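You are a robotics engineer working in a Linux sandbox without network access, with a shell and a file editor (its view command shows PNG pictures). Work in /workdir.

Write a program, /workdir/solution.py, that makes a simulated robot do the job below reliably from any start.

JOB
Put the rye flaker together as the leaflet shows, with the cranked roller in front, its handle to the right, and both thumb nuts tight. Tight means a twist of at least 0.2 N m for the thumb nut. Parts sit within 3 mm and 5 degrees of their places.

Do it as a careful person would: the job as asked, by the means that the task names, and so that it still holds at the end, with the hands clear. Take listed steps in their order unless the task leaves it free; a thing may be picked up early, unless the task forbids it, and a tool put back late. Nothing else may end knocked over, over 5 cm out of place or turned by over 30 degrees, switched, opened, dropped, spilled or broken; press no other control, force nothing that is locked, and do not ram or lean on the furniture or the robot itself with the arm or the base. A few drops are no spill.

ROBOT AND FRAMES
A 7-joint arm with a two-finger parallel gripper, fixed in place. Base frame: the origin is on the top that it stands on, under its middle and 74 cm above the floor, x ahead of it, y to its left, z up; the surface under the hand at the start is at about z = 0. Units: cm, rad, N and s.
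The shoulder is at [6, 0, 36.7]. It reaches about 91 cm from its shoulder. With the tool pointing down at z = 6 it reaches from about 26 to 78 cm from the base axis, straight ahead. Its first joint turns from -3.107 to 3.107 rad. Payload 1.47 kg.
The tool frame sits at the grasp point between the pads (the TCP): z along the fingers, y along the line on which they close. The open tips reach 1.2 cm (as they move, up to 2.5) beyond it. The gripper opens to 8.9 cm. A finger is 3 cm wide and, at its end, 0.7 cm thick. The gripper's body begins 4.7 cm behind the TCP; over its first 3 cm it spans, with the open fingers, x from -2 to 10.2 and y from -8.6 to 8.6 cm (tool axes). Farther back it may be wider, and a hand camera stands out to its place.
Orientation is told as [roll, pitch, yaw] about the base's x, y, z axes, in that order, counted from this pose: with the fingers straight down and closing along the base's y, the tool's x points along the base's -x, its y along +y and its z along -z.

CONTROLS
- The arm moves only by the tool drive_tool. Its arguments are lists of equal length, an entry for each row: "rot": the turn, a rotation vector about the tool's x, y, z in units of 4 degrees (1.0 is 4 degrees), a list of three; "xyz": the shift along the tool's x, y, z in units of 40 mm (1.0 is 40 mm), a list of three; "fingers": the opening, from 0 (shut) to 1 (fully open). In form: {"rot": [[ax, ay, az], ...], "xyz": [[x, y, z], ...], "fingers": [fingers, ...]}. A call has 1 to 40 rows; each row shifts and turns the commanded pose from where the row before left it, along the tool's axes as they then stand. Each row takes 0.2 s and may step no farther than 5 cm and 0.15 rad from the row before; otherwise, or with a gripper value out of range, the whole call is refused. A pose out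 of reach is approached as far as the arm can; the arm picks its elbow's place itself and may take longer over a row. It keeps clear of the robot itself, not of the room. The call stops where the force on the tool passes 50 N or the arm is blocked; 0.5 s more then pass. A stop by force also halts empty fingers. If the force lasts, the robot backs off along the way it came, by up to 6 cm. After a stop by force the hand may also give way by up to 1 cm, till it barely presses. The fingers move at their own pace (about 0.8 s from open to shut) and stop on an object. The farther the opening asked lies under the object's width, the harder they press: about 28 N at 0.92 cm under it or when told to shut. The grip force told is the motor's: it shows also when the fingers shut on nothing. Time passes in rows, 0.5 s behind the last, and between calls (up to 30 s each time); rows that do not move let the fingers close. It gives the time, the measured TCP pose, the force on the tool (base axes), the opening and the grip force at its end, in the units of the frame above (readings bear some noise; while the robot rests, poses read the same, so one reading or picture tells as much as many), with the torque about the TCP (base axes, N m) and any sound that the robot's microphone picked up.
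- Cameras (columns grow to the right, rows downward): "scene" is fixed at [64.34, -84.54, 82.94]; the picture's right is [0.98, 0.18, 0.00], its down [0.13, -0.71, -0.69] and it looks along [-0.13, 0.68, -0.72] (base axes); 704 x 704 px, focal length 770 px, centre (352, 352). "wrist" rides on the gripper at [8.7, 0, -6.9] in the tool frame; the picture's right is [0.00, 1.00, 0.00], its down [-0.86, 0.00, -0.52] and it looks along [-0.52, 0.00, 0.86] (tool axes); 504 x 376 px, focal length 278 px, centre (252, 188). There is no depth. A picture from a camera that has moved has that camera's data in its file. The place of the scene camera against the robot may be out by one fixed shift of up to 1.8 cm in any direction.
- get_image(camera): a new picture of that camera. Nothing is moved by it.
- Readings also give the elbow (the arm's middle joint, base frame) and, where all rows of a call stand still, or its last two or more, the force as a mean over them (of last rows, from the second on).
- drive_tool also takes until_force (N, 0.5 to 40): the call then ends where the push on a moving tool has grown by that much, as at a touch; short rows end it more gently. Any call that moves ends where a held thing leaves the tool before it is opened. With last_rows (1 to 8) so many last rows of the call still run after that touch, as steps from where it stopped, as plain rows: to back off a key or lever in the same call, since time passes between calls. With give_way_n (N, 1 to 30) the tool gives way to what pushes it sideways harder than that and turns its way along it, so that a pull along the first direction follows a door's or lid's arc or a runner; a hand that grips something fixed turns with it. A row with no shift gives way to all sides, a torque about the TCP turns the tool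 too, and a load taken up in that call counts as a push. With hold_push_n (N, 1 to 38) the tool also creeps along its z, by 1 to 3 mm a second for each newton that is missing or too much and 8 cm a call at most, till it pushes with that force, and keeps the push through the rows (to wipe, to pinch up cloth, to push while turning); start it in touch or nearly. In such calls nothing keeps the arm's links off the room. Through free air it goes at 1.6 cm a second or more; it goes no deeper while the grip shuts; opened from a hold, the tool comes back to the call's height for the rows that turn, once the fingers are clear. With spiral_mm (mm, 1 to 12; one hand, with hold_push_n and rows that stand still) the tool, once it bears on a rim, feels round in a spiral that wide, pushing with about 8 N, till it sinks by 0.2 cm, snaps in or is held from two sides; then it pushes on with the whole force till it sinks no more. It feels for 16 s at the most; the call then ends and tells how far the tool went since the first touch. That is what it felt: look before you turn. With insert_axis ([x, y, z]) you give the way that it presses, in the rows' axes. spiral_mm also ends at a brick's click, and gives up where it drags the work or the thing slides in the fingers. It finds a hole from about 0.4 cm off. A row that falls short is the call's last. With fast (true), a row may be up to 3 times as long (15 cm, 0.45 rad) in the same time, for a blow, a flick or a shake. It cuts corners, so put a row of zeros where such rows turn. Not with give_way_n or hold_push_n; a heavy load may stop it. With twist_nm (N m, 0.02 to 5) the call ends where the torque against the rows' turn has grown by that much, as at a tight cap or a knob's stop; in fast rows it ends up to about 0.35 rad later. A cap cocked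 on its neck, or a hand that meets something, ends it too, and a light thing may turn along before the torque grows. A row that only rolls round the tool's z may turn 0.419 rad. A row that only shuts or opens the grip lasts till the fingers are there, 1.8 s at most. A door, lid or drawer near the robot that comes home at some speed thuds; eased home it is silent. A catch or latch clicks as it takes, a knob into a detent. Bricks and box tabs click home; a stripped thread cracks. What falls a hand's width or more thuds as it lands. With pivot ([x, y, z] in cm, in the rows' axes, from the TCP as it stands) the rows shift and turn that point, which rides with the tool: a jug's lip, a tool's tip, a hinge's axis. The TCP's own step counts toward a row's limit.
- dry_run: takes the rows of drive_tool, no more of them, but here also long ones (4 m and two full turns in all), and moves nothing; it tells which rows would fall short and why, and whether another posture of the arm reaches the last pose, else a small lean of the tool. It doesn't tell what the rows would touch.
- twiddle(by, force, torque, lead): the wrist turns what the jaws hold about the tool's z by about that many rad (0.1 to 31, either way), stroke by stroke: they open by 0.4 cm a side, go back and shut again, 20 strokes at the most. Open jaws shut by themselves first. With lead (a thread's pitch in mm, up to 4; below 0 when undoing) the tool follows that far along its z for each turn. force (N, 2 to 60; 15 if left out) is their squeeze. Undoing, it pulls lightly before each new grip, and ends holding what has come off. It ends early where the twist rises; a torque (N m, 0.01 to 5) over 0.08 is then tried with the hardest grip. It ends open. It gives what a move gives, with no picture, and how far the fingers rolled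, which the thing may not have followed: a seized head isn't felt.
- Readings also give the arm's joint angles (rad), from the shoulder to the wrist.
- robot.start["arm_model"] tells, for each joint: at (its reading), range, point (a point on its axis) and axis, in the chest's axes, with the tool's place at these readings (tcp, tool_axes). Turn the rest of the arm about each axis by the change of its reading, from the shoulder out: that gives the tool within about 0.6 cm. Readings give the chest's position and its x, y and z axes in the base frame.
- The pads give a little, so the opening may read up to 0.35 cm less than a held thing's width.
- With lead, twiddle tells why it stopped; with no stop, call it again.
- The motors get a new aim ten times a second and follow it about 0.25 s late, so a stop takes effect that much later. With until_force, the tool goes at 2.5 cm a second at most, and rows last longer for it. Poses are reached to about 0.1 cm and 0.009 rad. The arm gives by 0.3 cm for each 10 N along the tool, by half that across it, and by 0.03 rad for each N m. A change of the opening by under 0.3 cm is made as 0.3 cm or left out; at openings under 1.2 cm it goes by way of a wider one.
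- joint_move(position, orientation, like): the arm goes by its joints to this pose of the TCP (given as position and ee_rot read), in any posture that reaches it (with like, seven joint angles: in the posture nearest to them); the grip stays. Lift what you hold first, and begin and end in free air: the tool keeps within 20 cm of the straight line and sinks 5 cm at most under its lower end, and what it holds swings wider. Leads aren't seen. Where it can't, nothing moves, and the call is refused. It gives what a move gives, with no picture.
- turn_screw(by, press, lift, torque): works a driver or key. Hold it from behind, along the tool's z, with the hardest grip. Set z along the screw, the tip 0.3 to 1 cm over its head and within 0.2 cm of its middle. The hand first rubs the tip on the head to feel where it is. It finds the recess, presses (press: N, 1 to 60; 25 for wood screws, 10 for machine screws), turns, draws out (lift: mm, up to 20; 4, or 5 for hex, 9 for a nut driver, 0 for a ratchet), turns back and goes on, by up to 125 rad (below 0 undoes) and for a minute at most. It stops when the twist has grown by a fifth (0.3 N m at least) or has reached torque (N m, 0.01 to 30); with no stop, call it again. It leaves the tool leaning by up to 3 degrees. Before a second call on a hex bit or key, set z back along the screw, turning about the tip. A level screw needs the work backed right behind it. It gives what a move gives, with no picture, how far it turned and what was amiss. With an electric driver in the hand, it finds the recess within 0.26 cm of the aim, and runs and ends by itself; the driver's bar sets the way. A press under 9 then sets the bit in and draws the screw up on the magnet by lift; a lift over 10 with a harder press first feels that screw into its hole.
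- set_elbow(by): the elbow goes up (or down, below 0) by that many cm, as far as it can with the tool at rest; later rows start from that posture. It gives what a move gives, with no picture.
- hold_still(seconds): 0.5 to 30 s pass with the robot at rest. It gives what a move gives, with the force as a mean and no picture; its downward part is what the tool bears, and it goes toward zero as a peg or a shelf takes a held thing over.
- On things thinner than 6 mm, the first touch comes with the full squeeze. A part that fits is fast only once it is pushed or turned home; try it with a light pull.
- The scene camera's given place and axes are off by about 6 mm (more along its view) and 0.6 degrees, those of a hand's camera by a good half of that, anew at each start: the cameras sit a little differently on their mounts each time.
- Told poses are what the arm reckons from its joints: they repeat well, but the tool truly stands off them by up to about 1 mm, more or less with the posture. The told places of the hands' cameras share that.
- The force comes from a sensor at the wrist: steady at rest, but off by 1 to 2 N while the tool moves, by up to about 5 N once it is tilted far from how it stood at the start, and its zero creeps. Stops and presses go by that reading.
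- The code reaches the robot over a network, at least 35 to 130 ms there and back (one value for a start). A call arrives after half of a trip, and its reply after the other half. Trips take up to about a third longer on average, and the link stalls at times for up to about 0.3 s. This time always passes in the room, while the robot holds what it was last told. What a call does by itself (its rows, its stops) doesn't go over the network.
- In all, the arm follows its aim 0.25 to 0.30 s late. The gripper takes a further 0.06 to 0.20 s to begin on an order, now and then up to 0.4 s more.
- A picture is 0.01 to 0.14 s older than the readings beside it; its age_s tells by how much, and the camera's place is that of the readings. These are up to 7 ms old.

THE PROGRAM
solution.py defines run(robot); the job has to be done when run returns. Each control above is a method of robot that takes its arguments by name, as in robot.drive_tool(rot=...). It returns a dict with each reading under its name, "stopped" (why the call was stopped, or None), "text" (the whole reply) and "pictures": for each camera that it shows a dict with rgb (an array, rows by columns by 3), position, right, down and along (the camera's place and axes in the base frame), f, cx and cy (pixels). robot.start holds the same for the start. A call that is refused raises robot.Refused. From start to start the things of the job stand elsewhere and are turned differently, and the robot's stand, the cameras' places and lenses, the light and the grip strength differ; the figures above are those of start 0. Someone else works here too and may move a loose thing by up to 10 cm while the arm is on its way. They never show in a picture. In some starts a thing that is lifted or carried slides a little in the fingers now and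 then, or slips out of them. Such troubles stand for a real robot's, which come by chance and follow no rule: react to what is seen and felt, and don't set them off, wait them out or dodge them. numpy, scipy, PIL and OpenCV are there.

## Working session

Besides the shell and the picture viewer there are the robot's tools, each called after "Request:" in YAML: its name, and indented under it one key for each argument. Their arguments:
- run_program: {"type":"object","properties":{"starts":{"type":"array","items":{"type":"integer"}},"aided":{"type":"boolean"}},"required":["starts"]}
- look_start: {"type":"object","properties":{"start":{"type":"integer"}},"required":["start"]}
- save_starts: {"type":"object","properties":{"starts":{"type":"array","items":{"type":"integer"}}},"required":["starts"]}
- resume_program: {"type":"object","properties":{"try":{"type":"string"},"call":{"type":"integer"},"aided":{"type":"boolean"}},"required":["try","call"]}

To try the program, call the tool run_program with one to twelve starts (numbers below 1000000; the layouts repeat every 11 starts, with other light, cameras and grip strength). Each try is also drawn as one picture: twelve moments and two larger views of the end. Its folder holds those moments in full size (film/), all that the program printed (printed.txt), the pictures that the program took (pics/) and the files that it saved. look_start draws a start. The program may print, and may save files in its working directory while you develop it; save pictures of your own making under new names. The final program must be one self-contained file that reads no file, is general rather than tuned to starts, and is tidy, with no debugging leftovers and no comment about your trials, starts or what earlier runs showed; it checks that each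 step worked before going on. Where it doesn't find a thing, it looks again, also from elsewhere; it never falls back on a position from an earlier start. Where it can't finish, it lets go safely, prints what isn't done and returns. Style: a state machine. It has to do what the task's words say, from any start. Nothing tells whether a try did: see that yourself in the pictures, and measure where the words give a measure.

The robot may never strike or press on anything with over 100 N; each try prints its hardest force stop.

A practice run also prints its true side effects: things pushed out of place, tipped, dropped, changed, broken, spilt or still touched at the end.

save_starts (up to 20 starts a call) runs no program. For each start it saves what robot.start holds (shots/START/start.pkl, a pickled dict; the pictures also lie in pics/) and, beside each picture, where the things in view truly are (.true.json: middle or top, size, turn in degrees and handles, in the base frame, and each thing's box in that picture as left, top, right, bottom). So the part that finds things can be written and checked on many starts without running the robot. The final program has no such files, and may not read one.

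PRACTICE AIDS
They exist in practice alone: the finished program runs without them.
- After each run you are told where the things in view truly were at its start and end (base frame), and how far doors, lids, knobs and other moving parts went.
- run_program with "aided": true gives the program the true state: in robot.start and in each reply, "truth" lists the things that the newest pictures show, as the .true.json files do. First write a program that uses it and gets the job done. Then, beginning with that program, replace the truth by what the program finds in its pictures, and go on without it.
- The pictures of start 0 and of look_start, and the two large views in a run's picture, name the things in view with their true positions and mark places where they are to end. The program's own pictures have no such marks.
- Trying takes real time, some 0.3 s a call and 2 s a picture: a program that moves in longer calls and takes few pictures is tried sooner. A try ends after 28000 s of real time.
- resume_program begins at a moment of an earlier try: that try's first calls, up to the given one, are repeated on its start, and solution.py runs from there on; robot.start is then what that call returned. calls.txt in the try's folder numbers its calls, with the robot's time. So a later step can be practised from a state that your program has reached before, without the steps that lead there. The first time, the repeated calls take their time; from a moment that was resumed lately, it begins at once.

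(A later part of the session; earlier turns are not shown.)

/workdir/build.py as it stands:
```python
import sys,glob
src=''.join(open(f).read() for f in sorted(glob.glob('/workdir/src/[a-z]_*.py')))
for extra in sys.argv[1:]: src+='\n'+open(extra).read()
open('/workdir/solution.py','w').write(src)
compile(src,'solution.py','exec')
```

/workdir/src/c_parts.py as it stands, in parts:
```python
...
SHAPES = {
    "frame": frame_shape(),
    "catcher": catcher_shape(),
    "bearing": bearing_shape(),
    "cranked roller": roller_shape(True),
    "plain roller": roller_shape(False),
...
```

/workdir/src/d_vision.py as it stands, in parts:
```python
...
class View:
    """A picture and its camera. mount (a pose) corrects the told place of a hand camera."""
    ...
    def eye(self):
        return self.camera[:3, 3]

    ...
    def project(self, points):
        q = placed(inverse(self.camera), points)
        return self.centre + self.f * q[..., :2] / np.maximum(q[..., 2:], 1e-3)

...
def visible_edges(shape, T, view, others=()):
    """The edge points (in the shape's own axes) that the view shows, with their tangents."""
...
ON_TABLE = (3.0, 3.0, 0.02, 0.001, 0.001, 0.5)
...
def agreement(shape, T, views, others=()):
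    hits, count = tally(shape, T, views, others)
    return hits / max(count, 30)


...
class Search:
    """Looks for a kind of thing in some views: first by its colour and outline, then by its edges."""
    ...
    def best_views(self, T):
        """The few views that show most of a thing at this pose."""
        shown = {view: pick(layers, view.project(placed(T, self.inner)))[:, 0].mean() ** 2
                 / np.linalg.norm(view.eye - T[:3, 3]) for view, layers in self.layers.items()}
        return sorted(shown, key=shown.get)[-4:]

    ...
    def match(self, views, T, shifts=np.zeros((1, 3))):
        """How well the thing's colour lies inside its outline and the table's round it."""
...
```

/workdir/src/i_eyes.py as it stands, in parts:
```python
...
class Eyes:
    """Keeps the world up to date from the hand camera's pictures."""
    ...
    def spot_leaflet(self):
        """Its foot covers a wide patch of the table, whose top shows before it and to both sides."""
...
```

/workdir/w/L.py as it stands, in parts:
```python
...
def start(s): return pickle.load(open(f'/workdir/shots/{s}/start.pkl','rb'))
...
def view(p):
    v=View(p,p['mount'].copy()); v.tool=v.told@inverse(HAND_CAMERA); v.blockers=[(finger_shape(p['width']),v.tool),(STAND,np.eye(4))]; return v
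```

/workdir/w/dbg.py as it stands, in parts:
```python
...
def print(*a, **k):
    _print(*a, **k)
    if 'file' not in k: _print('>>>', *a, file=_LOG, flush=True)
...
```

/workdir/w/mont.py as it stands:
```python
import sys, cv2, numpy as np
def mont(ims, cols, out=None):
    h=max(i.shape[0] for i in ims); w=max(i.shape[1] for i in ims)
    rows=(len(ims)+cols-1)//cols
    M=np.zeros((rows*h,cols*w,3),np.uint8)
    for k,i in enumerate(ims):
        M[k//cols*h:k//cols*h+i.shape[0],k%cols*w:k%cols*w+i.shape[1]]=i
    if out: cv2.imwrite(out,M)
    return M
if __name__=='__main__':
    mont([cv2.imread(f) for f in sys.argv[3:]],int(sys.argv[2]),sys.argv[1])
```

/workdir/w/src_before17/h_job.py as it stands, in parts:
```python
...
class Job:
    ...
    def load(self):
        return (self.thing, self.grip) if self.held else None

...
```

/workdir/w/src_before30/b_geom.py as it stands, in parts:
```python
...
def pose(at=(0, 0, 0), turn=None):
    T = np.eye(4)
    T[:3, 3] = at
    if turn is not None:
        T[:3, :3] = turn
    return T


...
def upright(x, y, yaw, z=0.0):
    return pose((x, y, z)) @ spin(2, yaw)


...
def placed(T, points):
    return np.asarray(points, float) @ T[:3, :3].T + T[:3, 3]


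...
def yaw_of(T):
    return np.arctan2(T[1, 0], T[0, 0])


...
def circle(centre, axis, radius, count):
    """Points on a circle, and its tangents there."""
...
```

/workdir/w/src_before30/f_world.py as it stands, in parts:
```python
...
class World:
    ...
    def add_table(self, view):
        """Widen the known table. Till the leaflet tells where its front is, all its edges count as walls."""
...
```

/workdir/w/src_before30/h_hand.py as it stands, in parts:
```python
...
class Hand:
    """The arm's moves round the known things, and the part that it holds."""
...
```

```bash
cd /workdir && cat src/j_job.py; cat w/dbg.py w/drops.py w/L.py
```

```text
# ---------------------------------------------------------------- the job

MOST_TRIES = 40  # plans and troubles in one step


class Job:
    """The state machine. Each state is a method that returns the next state; a Trouble leads to `recover`."""

    def __init__(self, robot):
        self.robot, self.hand = robot, Hand(robot)
        self.arm, self.world, self.planner = self.hand.arm, self.hand.world, self.hand.planner
        self.eyes = Eyes(self.hand)
        self.step = self.thing = self.grip = self.path = None
        self.parking = False  # the thing in hand is only to be set down elsewhere
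        self.fallen = set()  # the kinds of which a part may have fallen
        self.tries = collections.Counter()

    def run(self):
        state = self.rise
        while state:
            try:
                state = state()
            except Exception as trouble:  # whatever it is, the part in hand must not be left hanging
                print("trouble:", trouble)
                state = None if state == self.give_up else self.recover

    @property
    def frame(self):
        return self.world.one("frame")

    def seat(self, height=0.0):
        """The pose of the part that far over its seat."""
        return shifted(self.frame.T @ self.path[-1], height * UP)

    # ------------------------------------------------------------ getting to know the table

    def rise(self):
        """Bring the hand high over the table, away from the walls and from the arm itself."""
        arm, world = self.arm, self.world
        world.add_table(View(self.robot.start["pictures"]["scene"]))
        cells = world.cells(radius=55.0)
        cramped = np.maximum(18 - world.inside_rim(cells), 0) + np.maximum(38 - arm.joints.radius(cells.T), 0)
        start = cells[np.argmin(np.linalg.norm(cells - arm.aim[:3, 3], axis=1) + 5 * cramped)]
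        for x, y in (arm.aim[:2, 3], start[:2]):
            arm.line(pose((x, y, 36.0), arm.aim[:3, :3]))
        arm.unwind()
        return self.survey

    def survey(self):
        """Look over the table for the leaflet and the frame."""
        eyes, world = self.eyes, self.world
        self.tries[None] += 4
        eyes.scan()
        if eyes.views and not world.one("leaflet"):
            eyes.spot_leaflet()
        if not world.one("leaflet"):
            raise Trouble("the leaflet was not found")
        world.unknown = 11.0
        T, score = eyes.search("frame", world.cells(), [np.eye(4)], eyes.views)
        if score < DOUBTFUL:
            raise Trouble("the frame was not found")
        world.things.append(Thing("frame", T))
        return self.calibrate

    def calibrate(self):
        """See the frame from all sides; that tells how the camera sits on the hand."""
        eyes, frame, leaflet, views = self.eyes, self.frame, self.world.one("leaflet"), []
        for turn in (-2.4, -0.8, 0.8, 2.4):
            views += self.hand.look_at(frame.at + 7 * UP, 22.0, turns=(turn, 0.8 * turn, 1.15 * turn), pitches=(0, 0.2))
        eyes.views += views
        if len(views) < 3 or not eyes.calibrate(frame, views):
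            self.world.forget(frame)
            raise Trouble("the frame does not look as it should")
        leaflet.T = Search("leaflet", eyes.views).settle(leaflet.T, 1.0)[0]
        return self.find

    def find(self):
        """Look for the missing parts: where one was lost, then all over the table, then lying in any way."""
        eyes, world, lost = self.eyes, self.world, self.hand.lost
        world.unknown, self.hand.lost = 11.0, None
        if lost is not None:
            eyes.look_round(lost, 36.0, (0, -1.6, 1.6))
        eyes.spot_parts(world.cells() if lost is None else world.cells(lost, 25.0), self.fallen)
        for scan in range(3):
            if world.missing():
                eyes.scan()
                eyes.spot_parts(world.cells(), self.fallen | set(world.missing() if scan else ()))
        world.unknown, eyes.views = 8.5, []
        if world.missing():
            print("not found:", ", ".join(world.missing()))
        return self.choose

    # ------------------------------------------------------------ taking a part

    def choose(self):
        """Take up the leaflet's next step."""
        self.step = next((step for step in STEPS if step not in self.world.seated), None)
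        if self.step is None:
            return self.inspect
        return self.plan if self.world.loose(self.step.kind) else self.give_up

    def plan(self):
        """Choose a part and a grip; a part may first have to go to a better place."""
        self.tries[self.step] += 1
        if self.hand.lost is not None:
            return self.find
        if self.tries[self.step] > MOST_TRIES:
            return self.give_up
        self.thing = self.world.loose(self.step.kind)[0]
        if self.thing.kind == "catcher" and self.thing.carrier:
            return self.push
        move = self.planner.move_for(self.step)
        if move is None:
            print(f"no way to bring the {self.step.kind} to its seat")
            return self.give_up
        self.thing, self.grip, self.parking = move
        return self.reach

    def reach(self):
        """Go over the part and look at it once more: it or a neighbour may have been moved."""
        thing, grip, before = self.thing, self.grip, self.thing.T
        self.arm.grip(grip.opening)
        self.hand.travel(backed(grip.tool(before), APPROACH))
        view = self.hand.look()
        if not self.eyes.measure(thing, view):
            self.hand.lose(thing if thing.carrier in (None, self.frame) else thing.carrier, thing.middle)
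            raise Trouble(f"the {thing.kind} is not where it was")
        far, angle = gap(before, thing.T)
        if self.eyes.notice_changes(view, [thing, thing.carrier]) or far > 1.5 or angle > 0.3:
            return self.plan
        return self.take if np.isfinite(self.planner.pick_cost(thing, thing.T, grip)) else self.plan

    def take(self):
        """Come down round the part, grip it and lift it clear."""
        hand, thing = self.hand, self.thing
        tool = self.grip.tool(thing.T)
        hand.line(backed(tool, 5.5))
        if hand.feel(backed(tool, 4.0), 5.0, 2.5) or not self.eyes.still_there(thing, hand.look()):
            raise Trouble(f"the {thing.kind} is no longer before the fingers")
        if hand.feel(tool, 5.0, 2.5) and gap(self.arm.tool, tool)[0] > 0.2:
            raise Trouble(f"the fingers met something on the way to the {thing.kind}")
        guided = thing.carrier is self.frame
        hand.close_on(thing, self.grip)
        if not guided:
            hand.line(shifted(tool, LIFT * UP), speed=8.0)
        elif hand.feel(shifted(tool, (self.step.entry + 0.6) * UP), 10.0, 2.5):
            return self.screw if thing.kind == "nut" else self.insert
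        return self.park if self.parking else self.carry

    def park(self):
        """Set the part down on a free place, or in its rest or holder."""
        hand, thing, grip = self.hand, self.thing, self.grip
        seating = self.planner.seating(thing, self.step) if thing.kind == self.step.kind else ()
        parking = functools.partial(self.planner.parking, thing, thing.T, grip)
        place, grip.place = parking(seating) or grip.place or parking(()), None
        if place is None:
            raise Trouble(f"no place to set the {thing.kind} down")
        T, carrier = place
        hand.travel(grip.tool(shifted(T, 5 * UP)))
        hand.unloaded = self.arm.rest()
        view = hand.look()
        with contextlib.suppress(Trouble):  # a part that hangs askew is set down all the same
            hand.follow_slide(view)
        if carrier:
            slot = inverse(carrier.T) @ T
            self.eyes.measure(carrier, view)
            T = carrier.T @ slot
        hand.bring(shifted(T, LIFT * UP), speed=8.0, settle=1)
        hand.lead(T, 0.5 if carrier else 1.2)
        hand.let_go(T @ inverse(roll_of(thing.kind, T)) if carrier else T, carrier)  # a crank swings down
        if grip.topples:
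            self.fallen.add(thing.kind)
            hand.lose(thing, thing.middle)
        return self.plan

    # ------------------------------------------------------------ seating it

    def carry(self):
        """Bring the part over its seat."""
        planner, thing = self.planner, self.thing
        self.path = planner.way_in(thing, planner.ways_in(thing, self.step), self.grip)[1]
        if self.path is None:
            return self.park
        self.hand.travel(self.grip.tool(self.frame.T @ self.path[0]))
        return self.align

    def align(self):
        """Measure the part and the frame in one picture, from high up and again just over the guides."""
        hand = self.hand
        hand.unloaded = self.arm.rest()
        for height in (1.1, 0.7):
            view = hand.look()
            slid = hand.follow_slide(view)
            if not self.eyes.measure_frame(view):
                if not self.eyes.measure(self.frame, view):
                    raise Trouble("the frame is not where it was")
                return self.back_out
            if slid and self.planner.way_in(self.thing, [(0, self.path)], self.grip)[1] is None:
                return self.back_out
            hand.bring(shifted(self.frame.T @ self.path[1], (self.step.entry + height) * UP), speed=8.0, settle=2)
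        return {"catcher": self.slide, "nut": self.screw}.get(self.step.kind, self.insert)

    def insert(self):
        self.hand.lead(self.seat(), min(1.3, self.step.entry - 0.5))
        self.hand.let_go(self.seat(), self.frame)
        return self.check

    def slide(self):
        """Lower the catcher before its rails and slide it in as far as the hand can go."""
        hand, start = self.hand, self.frame.T @ self.path[1]
        hand.lead(shifted(start, -0.1 * UP), 0.6)
        hand.line(shifted(self.arm.aim, 0.15 * UP))
        hand.lead(self.seat(), 0.3, self.frame.T[:3, 1], beyond=0.0)
        hand.let_go(self.seat(-0.1), self.frame)
        return self.push

    def push(self):
        """Push the catcher home."""
        hand, catcher = self.hand, self.thing
        way = self.planner.shove(placed(inverse(self.frame.T), catcher.at)[1], [catcher], 0.2)
        if way is None:
            raise Trouble("no room to push the catcher")
        opening, (above, start, end, away) = way
        self.arm.grip(opening)
        hand.travel(above)
        if hand.feel(start, 5.0, 2.5):
            raise Trouble("the fingers met something before the catcher")
        self.tries["push"] += 1
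        hand.feel(end, min(3.0 + 2 * self.tries["push"], 20.0), 2.0)
        hand.line(away, speed=10.0, settle=1)
        return self.check

    def screw(self):
        """Put the nut on its stud, run it down, and turn it till it has borne the tight twist twice in a row."""
        hand, arm, tight = self.hand, self.arm, []
        hand.lead(self.seat(THREAD_START), 0.55)
        for _ in range(2):
            if hand.left_to(self.seat(), -UP) > 0.15:
                arm.run_down()
        arm.grip(self.grip.loose + 0.3)
        while tight[-2:] != [True, True] and len(tight) < 12:
            tight.append(arm.stroke(self.seat(0.45 + tip_reach(self.grip.width))[:3, 3], self.grip.loose + 0.3))
        hand.gripped = 0.0
        hand.let_go(self.seat(), self.frame)
        if not all(tight[-2:]):
            raise Trouble("the nut does not come tight")
        return self.check

    def check(self):
        """See that the part sits in its seat."""
        view = self.hand.look()
        self.eyes.measure_frame(view)
        if not self.eyes.in_seat(self.thing, self.step, [view]):
            raise Trouble(f"the {self.thing.kind} does not sit in its seat")
        self.world.seated[self.step] = self.thing
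        return self.choose

    # ------------------------------------------------------------ troubles and the end

    def recover(self):
        """Get clear of whatever went wrong, and go on from what is known now."""
        arm, hand = self.arm, self.hand
        self.tries[self.step] += 2
        if self.tries[self.step] > MOST_TRIES:
            return self.give_up
        if self.step is None:
            return self.find if self.frame else self.rise
        self.planner.snags.append(arm.aim)
        if hand.load:
            return self.back_out
        if self.thing not in self.world.things and self.thing.carrier in (None, self.frame):
            self.fallen.add(self.thing.kind)
        arm.grip(max(arm.opening, arm.width, self.grip.loose))
        if arm.aim[2, 3] < STUD_TOP + 4:
            arm.feel(backed(arm.aim, APPROACH), 10.0)
        return self.plan

    def back_out(self):
        """Draw the held part out of its guides; try again once, and after that grip it anew."""
        arm, frame = self.arm, self.frame
        self.tries[self.step] += 1
        rise = STUD_TOP + 1.5 - self.planner.lowest(arm.aim, arm.width, self.hand.load)
        if np.linalg.norm((arm.aim[:3, 3] - frame.at)[:2]) > 18:
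            rise = LIFT
        self.hand.feel(shifted(arm.aim, max(rise, 0.5) * UP), 20.0, 2.5)
        return self.park if self.parking or self.tries[self.step] % 6 < 3 else self.carry

    def inspect(self):
        """Look at the whole flaker from two sides, with the hand well clear."""
        eyes, world = self.eyes, self.world
        eyes.look_round(self.frame.at + 10 * UP, 30.0, (-1.2, 1.2))
        views, eyes.views = eyes.views, []
        for step, thing in list(world.seated.items()):
            shown = sum(len(visible_edges(thing.shape, thing.T, view, world.shapes([thing]))[0]) for view in views)
            if shown > 100 and not eyes.in_seat(thing, step, views):
                del world.seated[step]
                return self.choose
        print("the flaker is together")
        return None

    def give_up(self):
        """Set down what is held, go clear and tell what is left."""
        arm, hand = self.arm, self.hand
        try:
            if hand.load:
                self.park()
        except (Trouble, self.robot.Refused):
            if hand.load:
                arm.feel(shifted(arm.aim, -arm.aim[2, 3] * UP), 4.0)
                arm.grip(self.grip.loose)
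        arm.feel(shifted(arm.aim, APPROACH * UP), 10.0)
        print("not done:", ", ".join(step.kind for step in STEPS if step not in self.world.seated))
        return None


def run(robot):
    Job(robot).run()
import pickle, time, sys
np.set_printoptions(precision=2, suppress=True, linewidth=200)
_LOG = open('log.txt', 'w')
def log(*a): print(*a, file=_LOG, flush=True)
_print = print
def print(*a, **k):
    _print(*a, **k)
    if 'file' not in k: _print('>>>', *a, file=_LOG, flush=True)
_shots = []
class Spy:
    def __init__(s, r): s.r = r; s.start = r.start; s.Refused = r.Refused; s.n = 0; s.job = None
    def __getattr__(s, name):
        def f(**k):
            try: o = getattr(s.r, name)(**k)
            except s.r.Refused as e:
                s.n += 1; log(s.n, name, 'REFUSED', e); raise
            s.n += 1
            if name == 'get_image':
                p = dict(o['pictures'][k['camera']]); j = s.job
                p.update(tag='%d %s' % (s.n, j.state), cam=k['camera'], truth=o.get('truth'), width=j.arm.width, n=s.n, state=j.state, mount=j.hand.mount.copy() if j.step else j.hand.mount,
                         things=[(t.kind, t.T.copy()) for t in j.world.things], held=j.hand.load and (j.thing.kind, j.grip.hold.copy()), held_index=j.hand.load and j.world.things.index(j.thing))
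                _shots.append(p); log(s.n, 'picture', len(_shots) - 1)
            elif 'position' in o:
                opt = {a: b for a, b in k.items() if a not in ('rot', 'xyz', 'fingers', 'position', 'orientation', 'like', 'insert_axis')}
                log(s.n, name[:5], len(k.get('xyz', [])), opt or '', 't', o['time'], np.array(o['position']), 'F', np.array(o['ft_force']), 'w', o['width'], o['grasp_force'],
                    'q', np.round(o['joint angles'], 1) if name in ('joint_move', 'set_elbow') else '', (o['stopped'] or '')[:90], {a: b for a, b in o.items() if a not in KEYS and 'stopped' not in a} or '')
                if name == 'twiddle' or 'spiral_mm' in k: log('   TEXT', o['text'].split('chest axes')[-1].split('\n', 1)[-1].replace('\n', ' | '), o['ft_torque'])
            return o
        return f
KEYS = ('stopped', 'text', 'time', 'position', 'ee_rot', 'ft_force', 'ft_torque', 'width', 'grasp_force', 'joint angles', 'elbow', 'chest position', 'chest axes', 'pictures', 'truth', 'mean force', "joints allow a turn about the tool's z of")
def _wrap(name):
    f = getattr(Job, name)
    def g(self):
        self.state = name; t0 = time.process_time()
        log('==', name, self.step and self.step.kind, self.thing and self.thing.kind)
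        try: return f(self)
        finally:
            if time.process_time() - t0 > 3: log('   cpu', round(time.process_time() - t0, 1))
            if name == 'find': log('   ', ' | '.join('%s %s %d' % (t.kind, t.at[:2], np.degrees(yaw_of(t.T))) for t in self.world.things), 'missing', self.world.missing())
            if name == 'plan' and self.grip: log('    grip tilt %d w %.1f cost %.2f park %s at %s' % (np.degrees(np.arccos(min(1, -self.grip.tool(self.thing.T)[2, 2]))), self.grip.width, self.grip.cost, self.parking, self.thing.at))
            if name == 'calibrate': log('    mount', self.hand.mount[:3, 3], np.degrees(turn_vector(self.hand.mount[:3, :3])))
    setattr(Job, name, g)
for _n in STATES if 'STATES' in globals() else 'rise survey calibrate plan reach take park carry align insert slide push screw check recover back_out find inspect give_up'.split():
    if hasattr(Job, _n): _wrap(_n)
_fit = fit
_names = {id(v): k for k, v in SHAPES.items()}
def fit(shape, T, views, others=(), slack=0.6, play=ON_TABLE, about=None, calibrate=False):
    U, sc = _fit(shape, T, views, others, slack, play, about, calibrate)
    if sys._getframe(1).f_code.co_name not in ('settle', 'spot_riders', '<genexpr>'):
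        A = T if about is None else about
        log('    fit', _names.get(id(shape)), 'score %.2f' % sc, 'd', A[:3, :3].T @ (U[:3, 3] - T[:3, 3]), 'r', np.degrees(A[:3, :3].T @ turn_vector(U[:3, :3] @ T[:3, :3].T)))
    return U, sc
_among = Search.among
def among(self, cells, ways):
    T, sc = _among(self, cells, ways); log('    among', self.kind, '%.2f' % sc, T[:3, 3], 'up %.2f' % T[2, 2]); return T, sc
Search.among = among
_measure = Eyes.measure
def measure(self, thing, view):
    T = thing.T; ok = _measure(self, thing, view); log('    measure', thing.kind, ok, thing.at - T[:3, 3], round(np.degrees(gap(T, thing.T)[1]), 1), err(thing)); return ok
Eyes.measure = measure
_in_seat = Eyes.in_seat
def in_seat(self, thing, step, views):
    ok = _in_seat(self, thing, step, views); log('    in_seat', thing.kind, ok, err(thing)); return ok
Eyes.in_seat = in_seat
KIND={'flaker frame':'frame','enamel catcher':'catcher','bronze bearing':'bearing','black keeper':'keeper','green panel':'panel','cranked roller':'cranked roller','plain roller':'plain roller','top plate':'plate','copper hopper':'hopper','thumb nut':'nut','panel holder':'holder','roller rest':'rest','leaflet':'leaflet'}
def err(thing):
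    if not _shots or not _shots[-1]['truth']: return ''
    c = [t for t in _shots[-1]['truth'] if KIND.get(t['name']) == thing.kind]
    if not c: return ''
    mid = placed(thing.T, thing.shape.middle)
    t = min(c, key=lambda t: np.linalg.norm(mid - t['centre']))
    n = TURNS[thing.kind]
    return 'ERR %s %.1f tilt %.1f/%s' % (thing.T[:3, :3].T @ (mid - t['centre']), np.degrees(wrap((yaw_of(thing.T) - np.radians(t['yaw'])) * n) / n), np.degrees(np.arccos(min(1, thing.T[2, 2]))), t['tilt'])
_mh = Hand.follow_slide
def follow_slide(self, view):
    r = _mh(self, view); log('    hold', 'SLID' if r else '', err(self.load[0])); return r
Hand.follow_slide = follow_slide
_mf = Eyes.measure_frame
def measure_frame(self, view):
    r = _mf(self, view); F = self.world.one('frame'); log('    frame', r, F.at, round(np.degrees(yaw_of(F.T)), 2), err(F)); return r
Eyes.measure_frame = measure_frame
def run(robot):
    spy = Spy(robot); job = spy.job = Job(spy); job.state = ''
    try: job.run()
    finally:
        pickle.dump(_shots, open('shots.pkl', 'wb'))
        pickle.dump({k: v for k, v in robot.start.items()}, open('start.pkl', 'wb'))


# dev harness: the whole job, with some parts let fall on their way
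import random
_H = {}
def _setup(hand):
    rng = random.Random(str(hand.robot.start['position']) + str(SEED)); _H['rng'] = rng
    _H['left'] = {STEPS[k]: 1 + (rng.random() < 0.25) for k in rng.sample(range(13), COUNT)}
    log('!! plan', [(s.kind, n) for s, n in _H['left'].items()])
_travel = Hand.travel
def travel(self, goal, detour=True):
    if not _H: _setup(self)
    arm, rng, step = self.arm, _H['rng'], self.robot.job.step
    if self.load and _H['left'].get(step) and (r := self.planner.route(arm.aim, arm.q, goal, arm.width, self.load)):
        _H['left'][step] -= 1
        for T in r[0]: self.line(T)
        share = rng.choice([0, 0, 0, rng.random(), rng.random(), rng.uniform(0.8, 1)])
        if share:
            for q in np.linspace(r[1], r[1] + share * (r[3] - r[1]), 3)[1:]: arm.swing(arm.joints.forward(q)[0], q)
        self.check_load(); keep = arm.opening
        log('!! drop', self.load[0].kind, 'share %.2f' % share, arm.aim[:3, 3], 'from frame', placed(inverse(self.world.one('frame').T), arm.aim[:3, 3]))
        arm.grip(min(arm.width + 0.6, FULL_OPEN)); arm.rest(2); arm.grip(keep); arm.rest(2); self.check_load()
        log('!! did not fall')
    return _travel(self, goal, detour)
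Hand.travel = travel
_choose = Job.choose
def choose(self):
    if _H and all(s in self.world.seated for s in _H['left']): print('all dropped parts seated'); return None
    return _choose(self)
Job.choose = choose
_take = Job.take
def take(self):
    if self.thing.fallen: log('!! take', self.thing.kind, 'w %.1f cost %.1f topples %s propped %s park %s' % (self.grip.width, self.grip.cost, self.grip.topples, self.thing.propped, self.parking))
    return _take(self)
Job.take = take
_find = Job.find
def find(self):
    n = len(_shots); r = _find(self)
    if self.step:
        seen = {}
        for p in _shots[n:]:
            for t in p['truth'] or []:
                if KIND.get(t['name']) == self.step.kind: seen[tuple(t['centre'])] = (t['yaw'], t['tilt'])
        log('!! truth', n, len(_shots), seen, 'known', [(t.middle, round(np.degrees(np.arccos(np.clip(t.T[2, 2], -1, 1))))) for t in self.world.loose(self.step.kind)])
    return r
Job.find = find
import os; os.environ['OPENBLAS_NUM_THREADS']='1'
import sys,glob,pickle,json,time; sys.path.insert(0,'/workdir/w')
from vw import load, mont
for f in sorted(glob.glob(os.environ.get('SRC','/workdir/src')+'/[a-z]_*.py')): exec(compile(open(f).read(),f,'exec'))
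np.set_printoptions(precision=2,suppress=True,linewidth=170)
exec('def draw'+open('/workdir/w/dims.py').read().split('def draw')[1].split('def fitdims')[0])
def start(s): return pickle.load(open(f'/workdir/shots/{s}/start.pkl','rb'))
KIND={'flaker frame':'frame','enamel catcher':'catcher','bronze bearing':'bearing','black keeper':'keeper','green panel':'panel','cranked roller':'cranked roller','plain roller':'plain roller','top plate':'plate','copper hopper':'hopper','thumb nut':'nut','panel holder':'holder','roller rest':'rest','leaflet':'leaflet'}
def true_pose(t):
    k=KIND.get(t['name']); 
    if k is None: return None,None
    c=np.array(t['centre'],float); T=upright(c[0],c[1],np.radians(t['yaw']),t['foot_top_z'][0])
    if k=='frame': T=T@pose((0,2.25,0))
    if k=='catcher': T=T@pose((0,1,0))
    if k=='leaflet': T=T@pose((0,-9.65,0))
    if 'roller' in k: T[:3,3]=t['handles'][0]
    return k,T
def truths(shots):
    d={}
    for p in shots:
        for t in p['truth'] or []: d[(t['name'],tuple(np.round(np.array(t['centre'])/2)))]=t
    return [true_pose(t) for t in d.values() if t['name'] in KIND]
def topview(items,F,ext=28,k=10,label=''):
    im=np.full((2*ext*k,2*ext*k,3),255,np.uint8); B=inverse(F)
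    for g in range(-25,26,5):
        c=int((ext+g)*k); cv2.line(im,(c,0),(c,2*ext*k),(225,225,225)); cv2.line(im,(0,c),(2*ext*k,c),(225,225,225))
    for shape,T in items:
        for so in shape.solids:
            P=placed(B@T,so.corners)[:,:2]*(1,-1)
            cv2.polylines(im,[cv2.convexHull(((P+ext)*k).astype(np.int32))],True,(150,60,0),1)
    r=placed(B,(6,0,0))[:2]*(1,-1); cv2.line(im,(ext*k,ext*k),tuple(((r+ext)*k).astype(int)),(0,0,255))
    cv2.putText(im,label,(5,20),0,.7,(0,0,0),2); return im
def rebuild(run,i):
    sh=load(run+'/'); p=sh[i]; st=pickle.load(open('/workdir/runs/%s/start.pkl'%run,'rb')); J=Joints(st); W=World(J); P=Planner(W)
    W.add_table(View(st['pictures']['scene']))
    for o in sh:
        if o['state'] in ('survey','gather','find'): W.add_table(View(o))
    W.things=[Thing(k,T) for k,T in p['things']]
    if W.one('leaflet'): W.square_walls()
    F=W.one('frame')
    for t in W.things:
        for c in W.things:
            if c.kind in CARRIED and t.kind in CARRIED[c.kind][0] and np.linalg.norm((t.at-c.at)[:2])<5: t.carrier=c
        if F and t is not F and any(s.kind==t.kind and np.linalg.norm(placed(F.T,s.seat)-t.at)<.5 for s in STEPS): t.carrier=F
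    for s in STEPS:
        for t in W.things:
            if F and s.kind==t.kind and np.linalg.norm(placed(F.T,s.seat)-t.at)<.5: W.seated[s]=t
    return sh,J,W,P
def view(p):
    v=View(p,p['mount'].copy()); v.tool=v.told@inverse(HAND_CAMERA); v.blockers=[(finger_shape(p['width']),v.tool),(STAND,np.eye(4))]; return v
```

```bash
cd /workdir && python3 build.py && awk 'length>120' solution.py | wc -l && sed -n 215,275p runs/031_start3/log.txt | cut -c1-200
```

```text
0
84 picture 21
85 drive 1  t 173.1 [39.09 52.55 22.32] F [0.2 0.  0. ] w 8.89 0.1 q   
86 joint 0  t 176.2 [36.11 54.34 22.34] F [ 0.2 -0.1 -0.2] w 8.89 0.1 q [ 1.   0.6  0.   1.6  0.1  0.9 -0.9]  
87 picture 22
    among catcher 0.74 [37.28 52.35  3.4 ] up -1.00
   cpu 15.2
    leaflet [51.46 30.17] -89 | frame [39.34 31.62] -105 | rest [42.24  4.46] 83 | cranked roller [38.42  4.84] -96 | plain roller [46.12  4.1 ] -96 | holder [27.24 47.63] 84 | panel [24.48 47.69] -95
!! truth 18 23 {(36.3, 51.9, 1.7): (-67.0, 0)} known [(array([36.38, 51.96,  1.7 ]), 0)]
== plan catcher catcher
   cpu 3.2
    grip tilt 0 w 5.6 cost 0.18 park False at [37.28 52.35 -0.  ]
== reach catcher catcher
88 drive 1  t 188.3 [36.1  54.33 22.33] F [ 0.2 -0.1 -0.3] w 7.59 0.0 q   
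89 joint 0  t 191.0 [33.76 50.81 11.82] F [ 0.4 -0.1 -0.1] w 7.59 0.1 q [ 1.1  0.6  0.   1.8 -0.   0.7  0.7]  
90 drive 2  t 192.1 [33.83 50.79  9.81] F [ 0.2 -0.1 -0.1] w 7.59 0.0 q   
91 picture 23
    among catcher 0.65 [37.18 52.42  0.  ] up 1.00
    measure catcher True [-0.09  0.07  0.  ] 180.0 ERR [ 0.13 -1.99 -0.  ] -179.5 tilt 0.0/0
   cpu 4.7
== plan catcher catcher
    grip tilt 0 w 5.6 cost 0.18 park False at [37.18 52.42  0.  ]
== reach catcher catcher
92 drive 1  t 200.6 [33.82 50.79  9.83] F [ 0.2 -0.2 -0.2] w 7.59 0.0 q   
93 drive 1  t 201.8 [33.75 50.77 11.83] F [ 0.2 -0.2 -0.2] w 7.59 0.1 q   
94 joint 0  t 206.2 [40.72 53.95 11.87] F [ 0.1 -0.2 -0.2] w 7.59 0.1 q [ 1.   0.8  0.   1.4 -0.   0.9 -2.5]  
95 drive 2  t 207.3 [40.64 53.94  9.86] F [ 0.2 -0.2 -0.1] w 7.59 0.1 q   
96 picture 24
    among catcher 0.64 [37.27 52.34 -0.  ] up 1.00
    measure catcher True [ 0.08 -0.08 -0.01] 180.0 ERR [-0.02  0.08 -0.01] 0.5 tilt 0.0/0
== plan catcher catcher
   cpu 3.7
    grip tilt 0 w 5.6 cost 0.18 park False at [37.26 52.34 -0.01]
== reach catcher catcher
97 drive 1  t 214.5 [40.64 53.94  9.86] F [ 0.4  0.  -0.1] w 7.59 0.1 q   
98 drive 1  t 215.6 [40.71 53.93 11.86] F [ 0.3 -0.2 -0.1] w 7.59 0.0 q   
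99 joint 0  t 220.1 [33.72 50.8  11.82] F [ 0.5  0.1 -0.1] w 7.59 0.1 q [ 1.1  0.6  0.   1.8 -0.   0.7  0.7]  
100 drive 2  t 221.2 [33.73 50.84  9.8 ] F [ 0.3 -0.1  0.1] w 7.59 0.2 q   
101 picture 25
    among catcher 0.67 [37.14 52.42  0.  ] up 1.00
    measure catcher True [-0.11  0.08  0.01] 180.0 ERR [ 0.14 -1.96  0.  ] -179.5 tilt 0.0/0
   cpu 3.4
== plan catcher catcher
    grip tilt 0 w 5.6 cost 0.18 park False at [37.14 52.42  0.  ]
== reach catcher catcher
102 drive 1  t 228.3 [33.74 50.83  9.82] F [0.4 0.  0.2] w 7.59 0.1 q   
103 drive 1  t 229.3 [33.76 50.75 11.76] F [ 0.2  0.1 -0.1] w 7.59 0.0 q   
104 joint 0  t 233.8 [40.65 53.89 11.88] F [ 0.3  0.  -0.1] w 7.59 0.1 q [ 1.   0.8  0.   1.4 -0.   0.9 -2.5]  
105 drive 2  t 234.8 [40.6  53.94  9.87] F [0.3 0.1 0.1] w 7.59 0.0 q   
106 picture 26
    among catcher 0.65 [37.24 52.35 -0.01] up 1.00
    measure catcher True [ 0.03 -0.09 -0.01] 0.0 ERR [ 0.04 -1.95 -0.01] -179.5 tilt 0.0/0
   cpu 4.1
!! take catcher w 5.6 cost 0.2 topples False propped False park False
== take catcher catcher
107 drive 1  t 239.8 [40.74 53.81  8.38] F [0.6 0.1 0.2] w 7.59 0.1 q   
108 drive 3 {'until_force': 5.0} t 241.1 [40.7  53.81  6.83] F [ 0.4  0.  -0.2] w 7.59 0.0 q   
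109 picture 27
    fit catcher score 0.73 d [ 0.01 -0.05 -0.01] r [ 0.31  0.05 -0.01]
110 drive 8 {'until_force': 5.0} t 243.5 [40.62 53.77  2.81] F [ 0.4  0.  -0.1] w 7.59 0.0 q   
111 drive 1  t 244.8 [40.62 53.76  2.82] F [ 0.4  0.  -0.1] w 5.6 28.2 q   
112 drive 2  t 245.8 [40.62 53.77  2.82] F [0.  0.2 0.3] w 5.6 28.5 q   
```

Request:
run_program:
  starts: [48]

```text
start 48: the program ran to its end; ended at 1383 s after 803 calls; force stops 0; side effects: none; picture: runs/032_start48/film.png
truly, at the start (base frame, cm): flaker frame middle [55.2, 2.5, 6.9], turned 49.0 degrees; enamel catcher middle [80.1, 26.3, 1.7], turned -92.0 degrees; bronze bearing middle [47.7, 30.2, 1.5], turned -154.0 degrees; black keeper middle [41.8, 25.4, 1.3], turned -161.0 degrees; green panel middle [68.9, 12.7, 3.3], turned -153.0 degrees; bronze bearing middle [58.4, 24.3, 1.5], turned 76.0 degrees; black keeper middle [73.6, 39.8, 1.3], turned -129.0 degrees; green panel middle [71.4, 7.8, 3.3], turned -153.0 degrees; cranked roller middle [39.2, -15.2, 5.4], turned -135.0 degrees; plain roller middle [46.7, -18.5, 7.8], turned -135.0 degrees; top plate middle [25.4, 10.9, 1.1], turned 124.0 degrees; copper hopper middle [20.7, -17.5, 3.6], turned -134.0 degrees; thumb nut middle [43.4, 12.1, 0.8], turned -109.0 degrees; thumb nut middle [40.4, 8.1, 0.8], turned 162.0 degrees
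truly, at the end (base frame, cm): flaker frame middle [55.2, 2.5, 6.9], turned 49.0 degrees; enamel catcher middle [54.3, 3.3, 3.1], turned 49.0 degrees; bronze bearing middle [56.5, 7.3, 7.5], turned 48.0 degrees; black keeper middle [56.5, 7.3, 10.3], turned -132.0 degrees; green panel middle [49.8, 7.3, 8.8], turned -131.0 degrees; cranked roller middle [57.1, 4.9, 6.1], turned 48.0 degrees; plain roller middle [52.1, 5.4, 8.5], turned 48.0 degrees; top plate middle [53.5, 4.1, 12.7], turned 48.0 degrees; copper hopper middle [53.5, 4.0, 16.0], turned -131.0 degrees; thumb nut middle [52.7, 10.8, 13.2], turned 14.0 degrees; panel holder middle [70.1, 10.3, 1.1], turned -153.0 degrees; roller rest middle [43.9, -15.7, 4.0], turned -136.0 degrees; leaflet middle [74.7, -17.6, 13.3], turned -135.0 degrees
trouble: the leaflet was not found
trouble: the leaflet was not found
trouble: a straight move fell short
trouble: a straight move fell short
trouble: the keeper is no longer before the fingers
trouble: the keeper has left the fingers
trouble: the plate has left the fingers
trouble: the nut has left the fingers
trouble: the nut has left the fingers
the flaker is together
```

View /workdir/runs/032_start48/film.png

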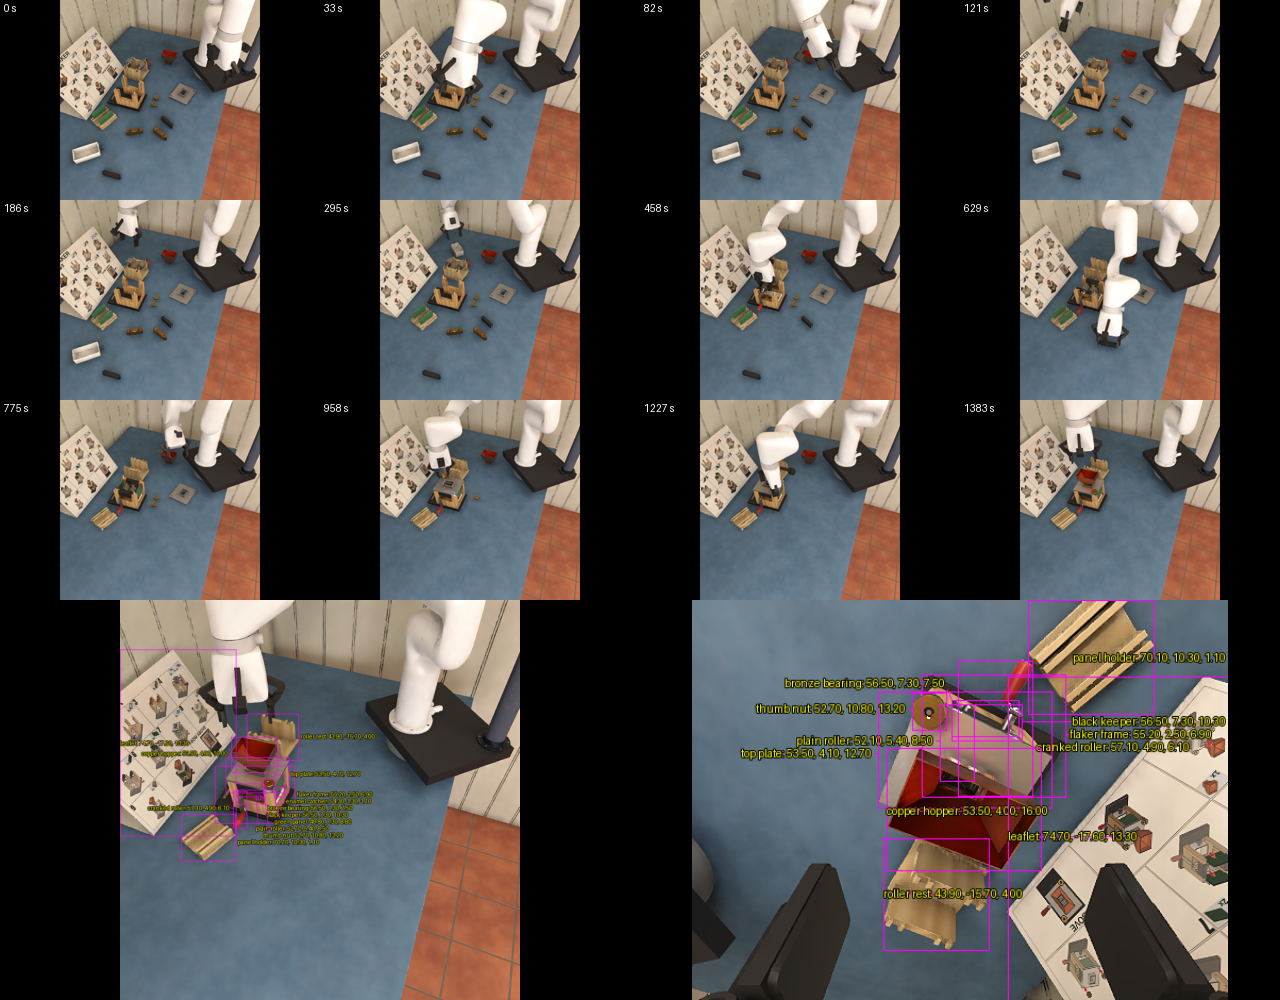

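```bash
cd /workdir && ls runs/032_start48 runs/032_start48/pics | head -30; head -60 runs/032_start48/calls.txt | cut -c1-220
```

```text
runs/032_start48:
calls.txt
film
film.png
pics
printed.txt
solution.py

runs/032_start48/pics:
000_scene.json
000_scene.png
000_wrist.json
000_wrist.png
008_wrist.json
008_wrist.png
012_wrist.json
012_wrist.png
015_wrist.json
015_wrist.png
019_wrist.json
019_wrist.png
024_wrist.json
024_wrist.png
027_wrist.json
027_wrist.png
031_wrist.json
031_wrist.png
034_wrist.json
034_wrist.png
038_wrist.json
1 0.9 s drive_tool
2 2.7 s drive_tool
3 6.3 s joint_move
4 7.2 s set_elbow
5 8.0 s drive_tool
6 9.0 s joint_move
7 9.1 s get_image
8 10.0 s drive_tool
9 11.7 s joint_move
10 11.8 s get_image
11 12.7 s drive_tool
12 15.1 s joint_move
13 15.2 s get_image
14 16.9 s drive_tool
15 19.4 s joint_move
16 19.4 s get_image
17 21.1 s drive_tool
18 22.1 s drive_tool
19 24.0 s joint_move
20 24.1 s get_image
21 25.0 s drive_tool
22 26.3 s joint_move
23 26.4 s get_image
24 27.3 s drive_tool
25 28.7 s joint_move
26 28.8 s get_image
27 29.7 s drive_tool
28 31.0 s joint_move
29 31.1 s get_image
30 31.9 s drive_tool
31 33.2 s joint_move
32 33.3 s get_image
33 34.2 s drive_tool
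34 36.9 s joint_move
35 36.9 s get_image
36 37.8 s drive_tool
37 39.7 s drive_tool
38 41.0 s drive_tool
39 43.6 s joint_move
40 44.5 s set_elbow
41 45.4 s drive_tool
42 47.1 s joint_move
43 47.1 s get_image
44 48.1 s drive_tool
45 49.7 s joint_move
46 49.8 s get_image
47 50.7 s drive_tool
48 53.0 s joint_move
49 53.1 s get_image
50 54.0 s drive_tool
51 55.6 s joint_move
52 55.7 s get_image
53 57.4 s drive_tool
54 60.4 s joint_move
55 60.5 s get_image
56 62.2 s drive_tool
57 63.8 s joint_move
58 63.9 s get_image
59 64.8 s drive_tool
60 66.1 s joint_move
```

```bash
cd /workdir && cat runs/032_start48/pics/008_wrist.json | head -c 900; echo; cat w/vw.py w/show.py; ls runs/032_start48/pics | grep png | head -50 | tr '\n' ' '; sed -n 60,190p runs/032_start48/calls.txt | awk '{printf "%s:%s ", $1, substr($4,1,3)}'
```

```text
{"position": [42.5, 30.79, 42.64], "right": [0.6436, -0.7654, -0.0014], "down": [-0.6723, -0.5662, 0.4768], "along": [-0.3657, -0.3058, -0.879], "f": 277.9, "cx": 252.0, "cy": 188.0, "age_s": 0.037}
import pickle,cv2,sys,numpy as np
sys.path.insert(0,'/workdir/w')
from mont import mont
def load(run): 
    import glob
    return pickle.load(open(glob.glob(('/workdir/runs/%sshots.pkl' if run.endswith('/') else '/workdir/runs/%s*/shots.pkl')%run)[0],'rb'))
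def bgr(s): return np.ascontiguousarray(s['rgb'][:,:,::-1])
def proj(s,P):
    d=np.asarray(P,float)-s['position']; z=d@s['along']
    return np.stack([s['cx']+s['f']*(d@s['right'])/z,s['cy']+s['f']*(d@s['down'])/z],-1)
def crop(s,c,half,k,gain=1.0):
    u,v=proj(s,c); u=int(u-half); v=int(v-half)
    M=np.array([[k,0,-k*u+(k-1)/2],[0,k,-k*v+(k-1)/2]],float)
    im=cv2.warpAffine(bgr(s),M,(int(2*half*k),int(2*half*k)),flags=cv2.INTER_CUBIC)
    if gain!=1: im=(255*(im/255.)**(1/gain)).astype(np.uint8)
    cv2.putText(im,s['tag'],(3,14),0,0.5,(0,255,255))
    return im
def rect(s,c,yaw,z,ext,k=40,gain=1.2,grid=True):
    xs=np.arange(ext[0],ext[1],1/k); ys=np.arange(ext[3],ext[2],-1/k)
    X,Y=np.meshgrid(xs,ys); cs,sn=np.cos(yaw),np.sin(yaw)
    P=np.stack([c[0]+cs*X-sn*Y,c[1]+sn*X+cs*Y,np.full_like(X,z)],-1)
    uv=proj(s,P).astype(np.float32)-0.5
    im=cv2.remap(bgr(s),uv[...,0],uv[...,1],cv2.INTER_CUBIC)
    im=(255*(im/255.)**(1/gain)).astype(np.uint8)
    if grid:
        for x in range(int(np.ceil(ext[0])),int(ext[1])+1):
            for y in range(int(np.ceil(ext[2])),int(ext[3])+1):
                cv2.drawMarker(im,(int((x-ext[0])*k),int((ext[3]-y)*k)),(0,0,255) if x%5==0 and y%5==0 else (255,255,0),cv2.MARKER_CROSS,5)
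    return im
exec(open('/workdir/w/L.py').read())
# show.py run idx[,idx..] [k] [raw]
sh=load(sys.argv[1]+'/'); ims=[]
k=float(sys.argv[3]) if len(sys.argv)>3 else 1.5
for i in map(int,sys.argv[2].split(',')):
    p=sh[i]; v=View(p,p['mount'] if p['cam']=='wrist' else None)
    tool=v.told@inverse(HAND_CAMERA); v.blockers=[(finger_shape(p['width']),tool)] if p['cam']=='wrist' else []
    items=[(SHAPES[a],T) for a,T in p['things']]
    if p['held']:
        H=tool@p['held'][1]; c=[j for j,(a,T) in enumerate(p['things']) if a==p['held'][0]]
        j=p.get('held_index',c[0]); items[j]=(items[j][0],H)
    im=cv2.resize(np.ascontiguousarray(v.rgb[:,:,::-1]),None,fx=k,fy=k,interpolation=cv2.INTER_CUBIC)
    if 'raw' not in sys.argv:
      for shape,T in items:
        P,_=visible_edges(shape,T,v,[o for o in items if o[1] is not T])
        for a in (v.project(placed(T,P))+.5)*k-.5: cv2.circle(im,(int(a[0]*8),int(a[1]*8)),6,(255,0,255),-1,cv2.LINE_AA,3)
    cv2.putText(im,'%d: %s'%(i,p['tag']),(3,14),0,.5,(0,255,255)); ims.append(im)
n=2 if k>1.1 else 3
while len(ims)%n and len(ims)>n: ims.append(ims[0]*0)
cv2.imwrite('/workdir/w/a.png',np.vstack([np.hstack(ims[i:i+n]) for i in range(0,len(ims),n)]))
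000_scene.png 000_wrist.png 008_wrist.png 012_wrist.png 015_wrist.png 019_wrist.png 024_wrist.png 027_wrist.png 031_wrist.png 034_wrist.png 038_wrist.png 041_wrist.png 051_wrist.png 054_wrist.png 058_wrist.png 061_wrist.png 065_wrist.png 069_wrist.png 072_wrist.png 076_wrist.png 080_wrist.png 090_wrist.png 094_wrist.png 101_wrist.png 108_wrist.png 111_wrist.png 114_wrist.png 122_wrist.png 125_wrist.png 128_wrist.png 134_wrist.png 138_wrist.png 141_wrist.png 145_wrist.png 148_wrist.png 152_wrist.png 155_wrist.png 159_wrist.png 162_wrist.png 167_wrist.png 170_wrist.png 176_wrist.png 179_wrist.png 184_wrist.png 192_wrist.png 203_wrist.png 214_wrist.png 217_wrist.png 221_wrist.png 228_wrist.png 60:joi 61:get 62:dri 63:joi 64:get 65:dri 66:joi 67:joi 68:get 69:dri 70:dri 71:joi 72:set 73:dri 74:joi 75:joi 76:get 77:dri 78:joi 79:get 80:dri 81:dri 82:joi 83:joi 84:dri 85:get 86:dri 87:dri 88:joi 89:dri 90:get 91:dri 92:joi 93:get 94:dri 95:joi 96:get 97:dri 98:dri 99:dri 100:joi 101:joi 102:get 103:dri 104:joi 105:get 106:dri 107:joi 108:get 109:dri 110:dri 111:joi 112:get 113:dri 114:joi 115:get 116:dri 117:joi 118:get 119:dri 120:joi 121:get 122:dri 123:joi 124:get 125:dri 126:joi 127:get 128:dri 129:joi 130:get 131:dri 132:joi 133:get 134:dri 135:joi 136:get 137:dri 138:joi 139:joi 140:get 141:dri 142:joi 143:get 144:dri 145:joi 146:joi 147:dri 148:get 149:dri 150:dri 151:get 152:dri 153:dri 154:dri 155:get 156:dri 157:dri 158:joi 159:joi 160:dri 161:dri 162:get 163:dri 164:dri 165:dri 166:dri 167:dri 168:joi 169:dri 170:dri 171:get 172:dri 173:dri 174:dri 175:dri 176:dri 177:dri 178:dri 179:joi 180:dri 181:get 182:dri 183:dri 184:get 185:dri 186:dri 187:dri 188:get 189:dri 190:dri 
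```

Request:
save_starts:
  starts: [48]

```text
shots/48: start.pkl, pics/000_scene.true.json, pics/000_wrist.true.json
```

```bash
cd /workdir && cat > w/pics.py <<'E'
from PIL import Image
def pics(run):
    out=[]
    for f in sorted(glob.glob('/workdir/runs/%s/pics/*_wrist.json'%run),key=lambda f:int(os.path.basename(f).split('_')[0]))[1:]:
        p=json.load(open(f)); p['rgb']=np.array(Image.open(f[:-4]+'png').convert('RGB')); p['width']=8.88; p['mount']=np.eye(4); p['tag']=os.path.basename(f)[:3]; out.append(p)
    return out
E
cat > w/t60.py <<'E'
exec(open('/workdir/w/L.py').read()); exec(open('/workdir/w/pics.py').read())
P=pics('032_start48'); st=start(48)
class R: start=st
for n in (10,19,24):
    H=Hand(R); E=Eyes(H); W=H.world; W.add_table(View(st['pictures']['scene']))
    for p in P[:n]:
        v=view(p); E.views.append(v); W.add_table(v)
    _s=Search.settle
    def settle(self,T,slack,play=ON_TABLE):
        U,sc=_s(self,T,slack,play)
        if slack==1.0: vs=self.best_views(U); print('   ',U[:2,3],round(np.degrees(yaw_of(U))),'%.2f'%sc,'edges %.2f'%agreement(self.shape,U,vs),'match %.2f'%self.match(vs,U)[0])
        else: print('from',T[:2,3],round(np.degrees(yaw_of(T))),end='')
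        return U,sc
    Search.settle=settle; print(n); E.spot_leaflet(); Search.settle=_s
Tt=upright(74.7,-17.6,np.radians(-135))@pose((0,-9.65,0)); print('true',Tt[:2,3])
ims=[]
for p in P[:24]:
    v=view(p); im=np.ascontiguousarray(v.rgb[:,:,::-1])
    Q,_=visible_edges(SHAPES['leaflet'],Tt,v)
    for a in v.project(placed(Tt,Q)): cv2.circle(im,(int(a[0]),int(a[1])),2,(255,0,255),-1)
    ims.append(cv2.resize(im,None,fx=.5,fy=.5))
cv2.imwrite('w/a.png',np.vstack([np.hstack(ims[i:i+6]) for i in range(0,24,6)]))
E
python3 w/t60.py
```

```text
10
from [ 65.98 -10.01] -127    [64.55 -9.37] -127 0.43 edges 0.26 match 0.70
from [66.98 -9.01] -139    [64.92 -8.08] -137 0.44 edges 0.30 match 0.66
from [66.98 -8.01] -147    [65.47 -8.7 ] -140 0.43 edges 0.33 match 0.57
from [ 62.98 -12.01] -119    [ 63.36 -10.55] -126 0.37 edges 0.22 match 0.63
from [68.98 -7.01] -147    [68.15 -7.05] -148 0.29 edges 0.21 match 0.40
from [36.98 54.99] 48    [36.88 54.74] 45 0.27 edges 0.45 match 0.16
from [16.98 34.99] 48    [18.07 36.15] 45 0.37 edges 0.72 match 0.19
from [48.98 66.99] 44    [48.66 66.41] 45 0.22 edges 0.36 match 0.13
19
from [ 65.98 -10.01] -127    [64.61 -9.17] -128 0.44 edges 0.28 match 0.69
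from [66.98 -9.01] -139    [65.21 -8.54] -139 0.39 edges 0.29 match 0.53
from [ 62.98 -12.01] -119    [ 63.4  -10.41] -126 0.41 edges 0.26 match 0.66
from [68.98 -6.01] -143    [65.49 -6.9 ] -138 0.43 edges 0.26 match 0.70
from [68.98 -7.01] -147    [67.76 -7.16] -147 0.29 edges 0.20 match 0.43
from [48.98 66.99] 48    [48.64 66.39] 45 0.27 edges 0.51 match 0.15
from [36.98 54.99] 48    [35.18 53.06] 45 0.30 edges 0.53 match 0.17
from [16.98 34.99] 48    [17.71 35.73] 45 0.35 edges 0.63 match 0.19
24
from [ 65.98 -10.01] -127    [64.88 -8.78] -129 0.47 edges 0.31 match 0.72
from [66.98 -9.01] -139    [65.46 -8.42] -140 0.39 edges 0.30 match 0.52
from [ 63.98 -12.01] -123    [64.8 -8.7] -129 0.47 edges 0.30 match 0.72
from [ 62.98 -12.01] -119    [64.63 -8.59] -129 0.46 edges 0.29 match 0.73
from [68.98 -6.01] -143    [64.51 -7.51] -136 0.52 edges 0.37 match 0.74
from [ 63.98 -12.01] -119    [64.55 -9.69] -127 0.46 edges 0.31 match 0.68
from [68.98 -7.01] -147    [67.18 -7.58] -145 0.30 edges 0.20 match 0.45
from [ -8.02 -35.01] 136    [ -7.59 -35.53] 135 0.50 edges 0.55 match 0.45
true [ 67.88 -10.78]
```

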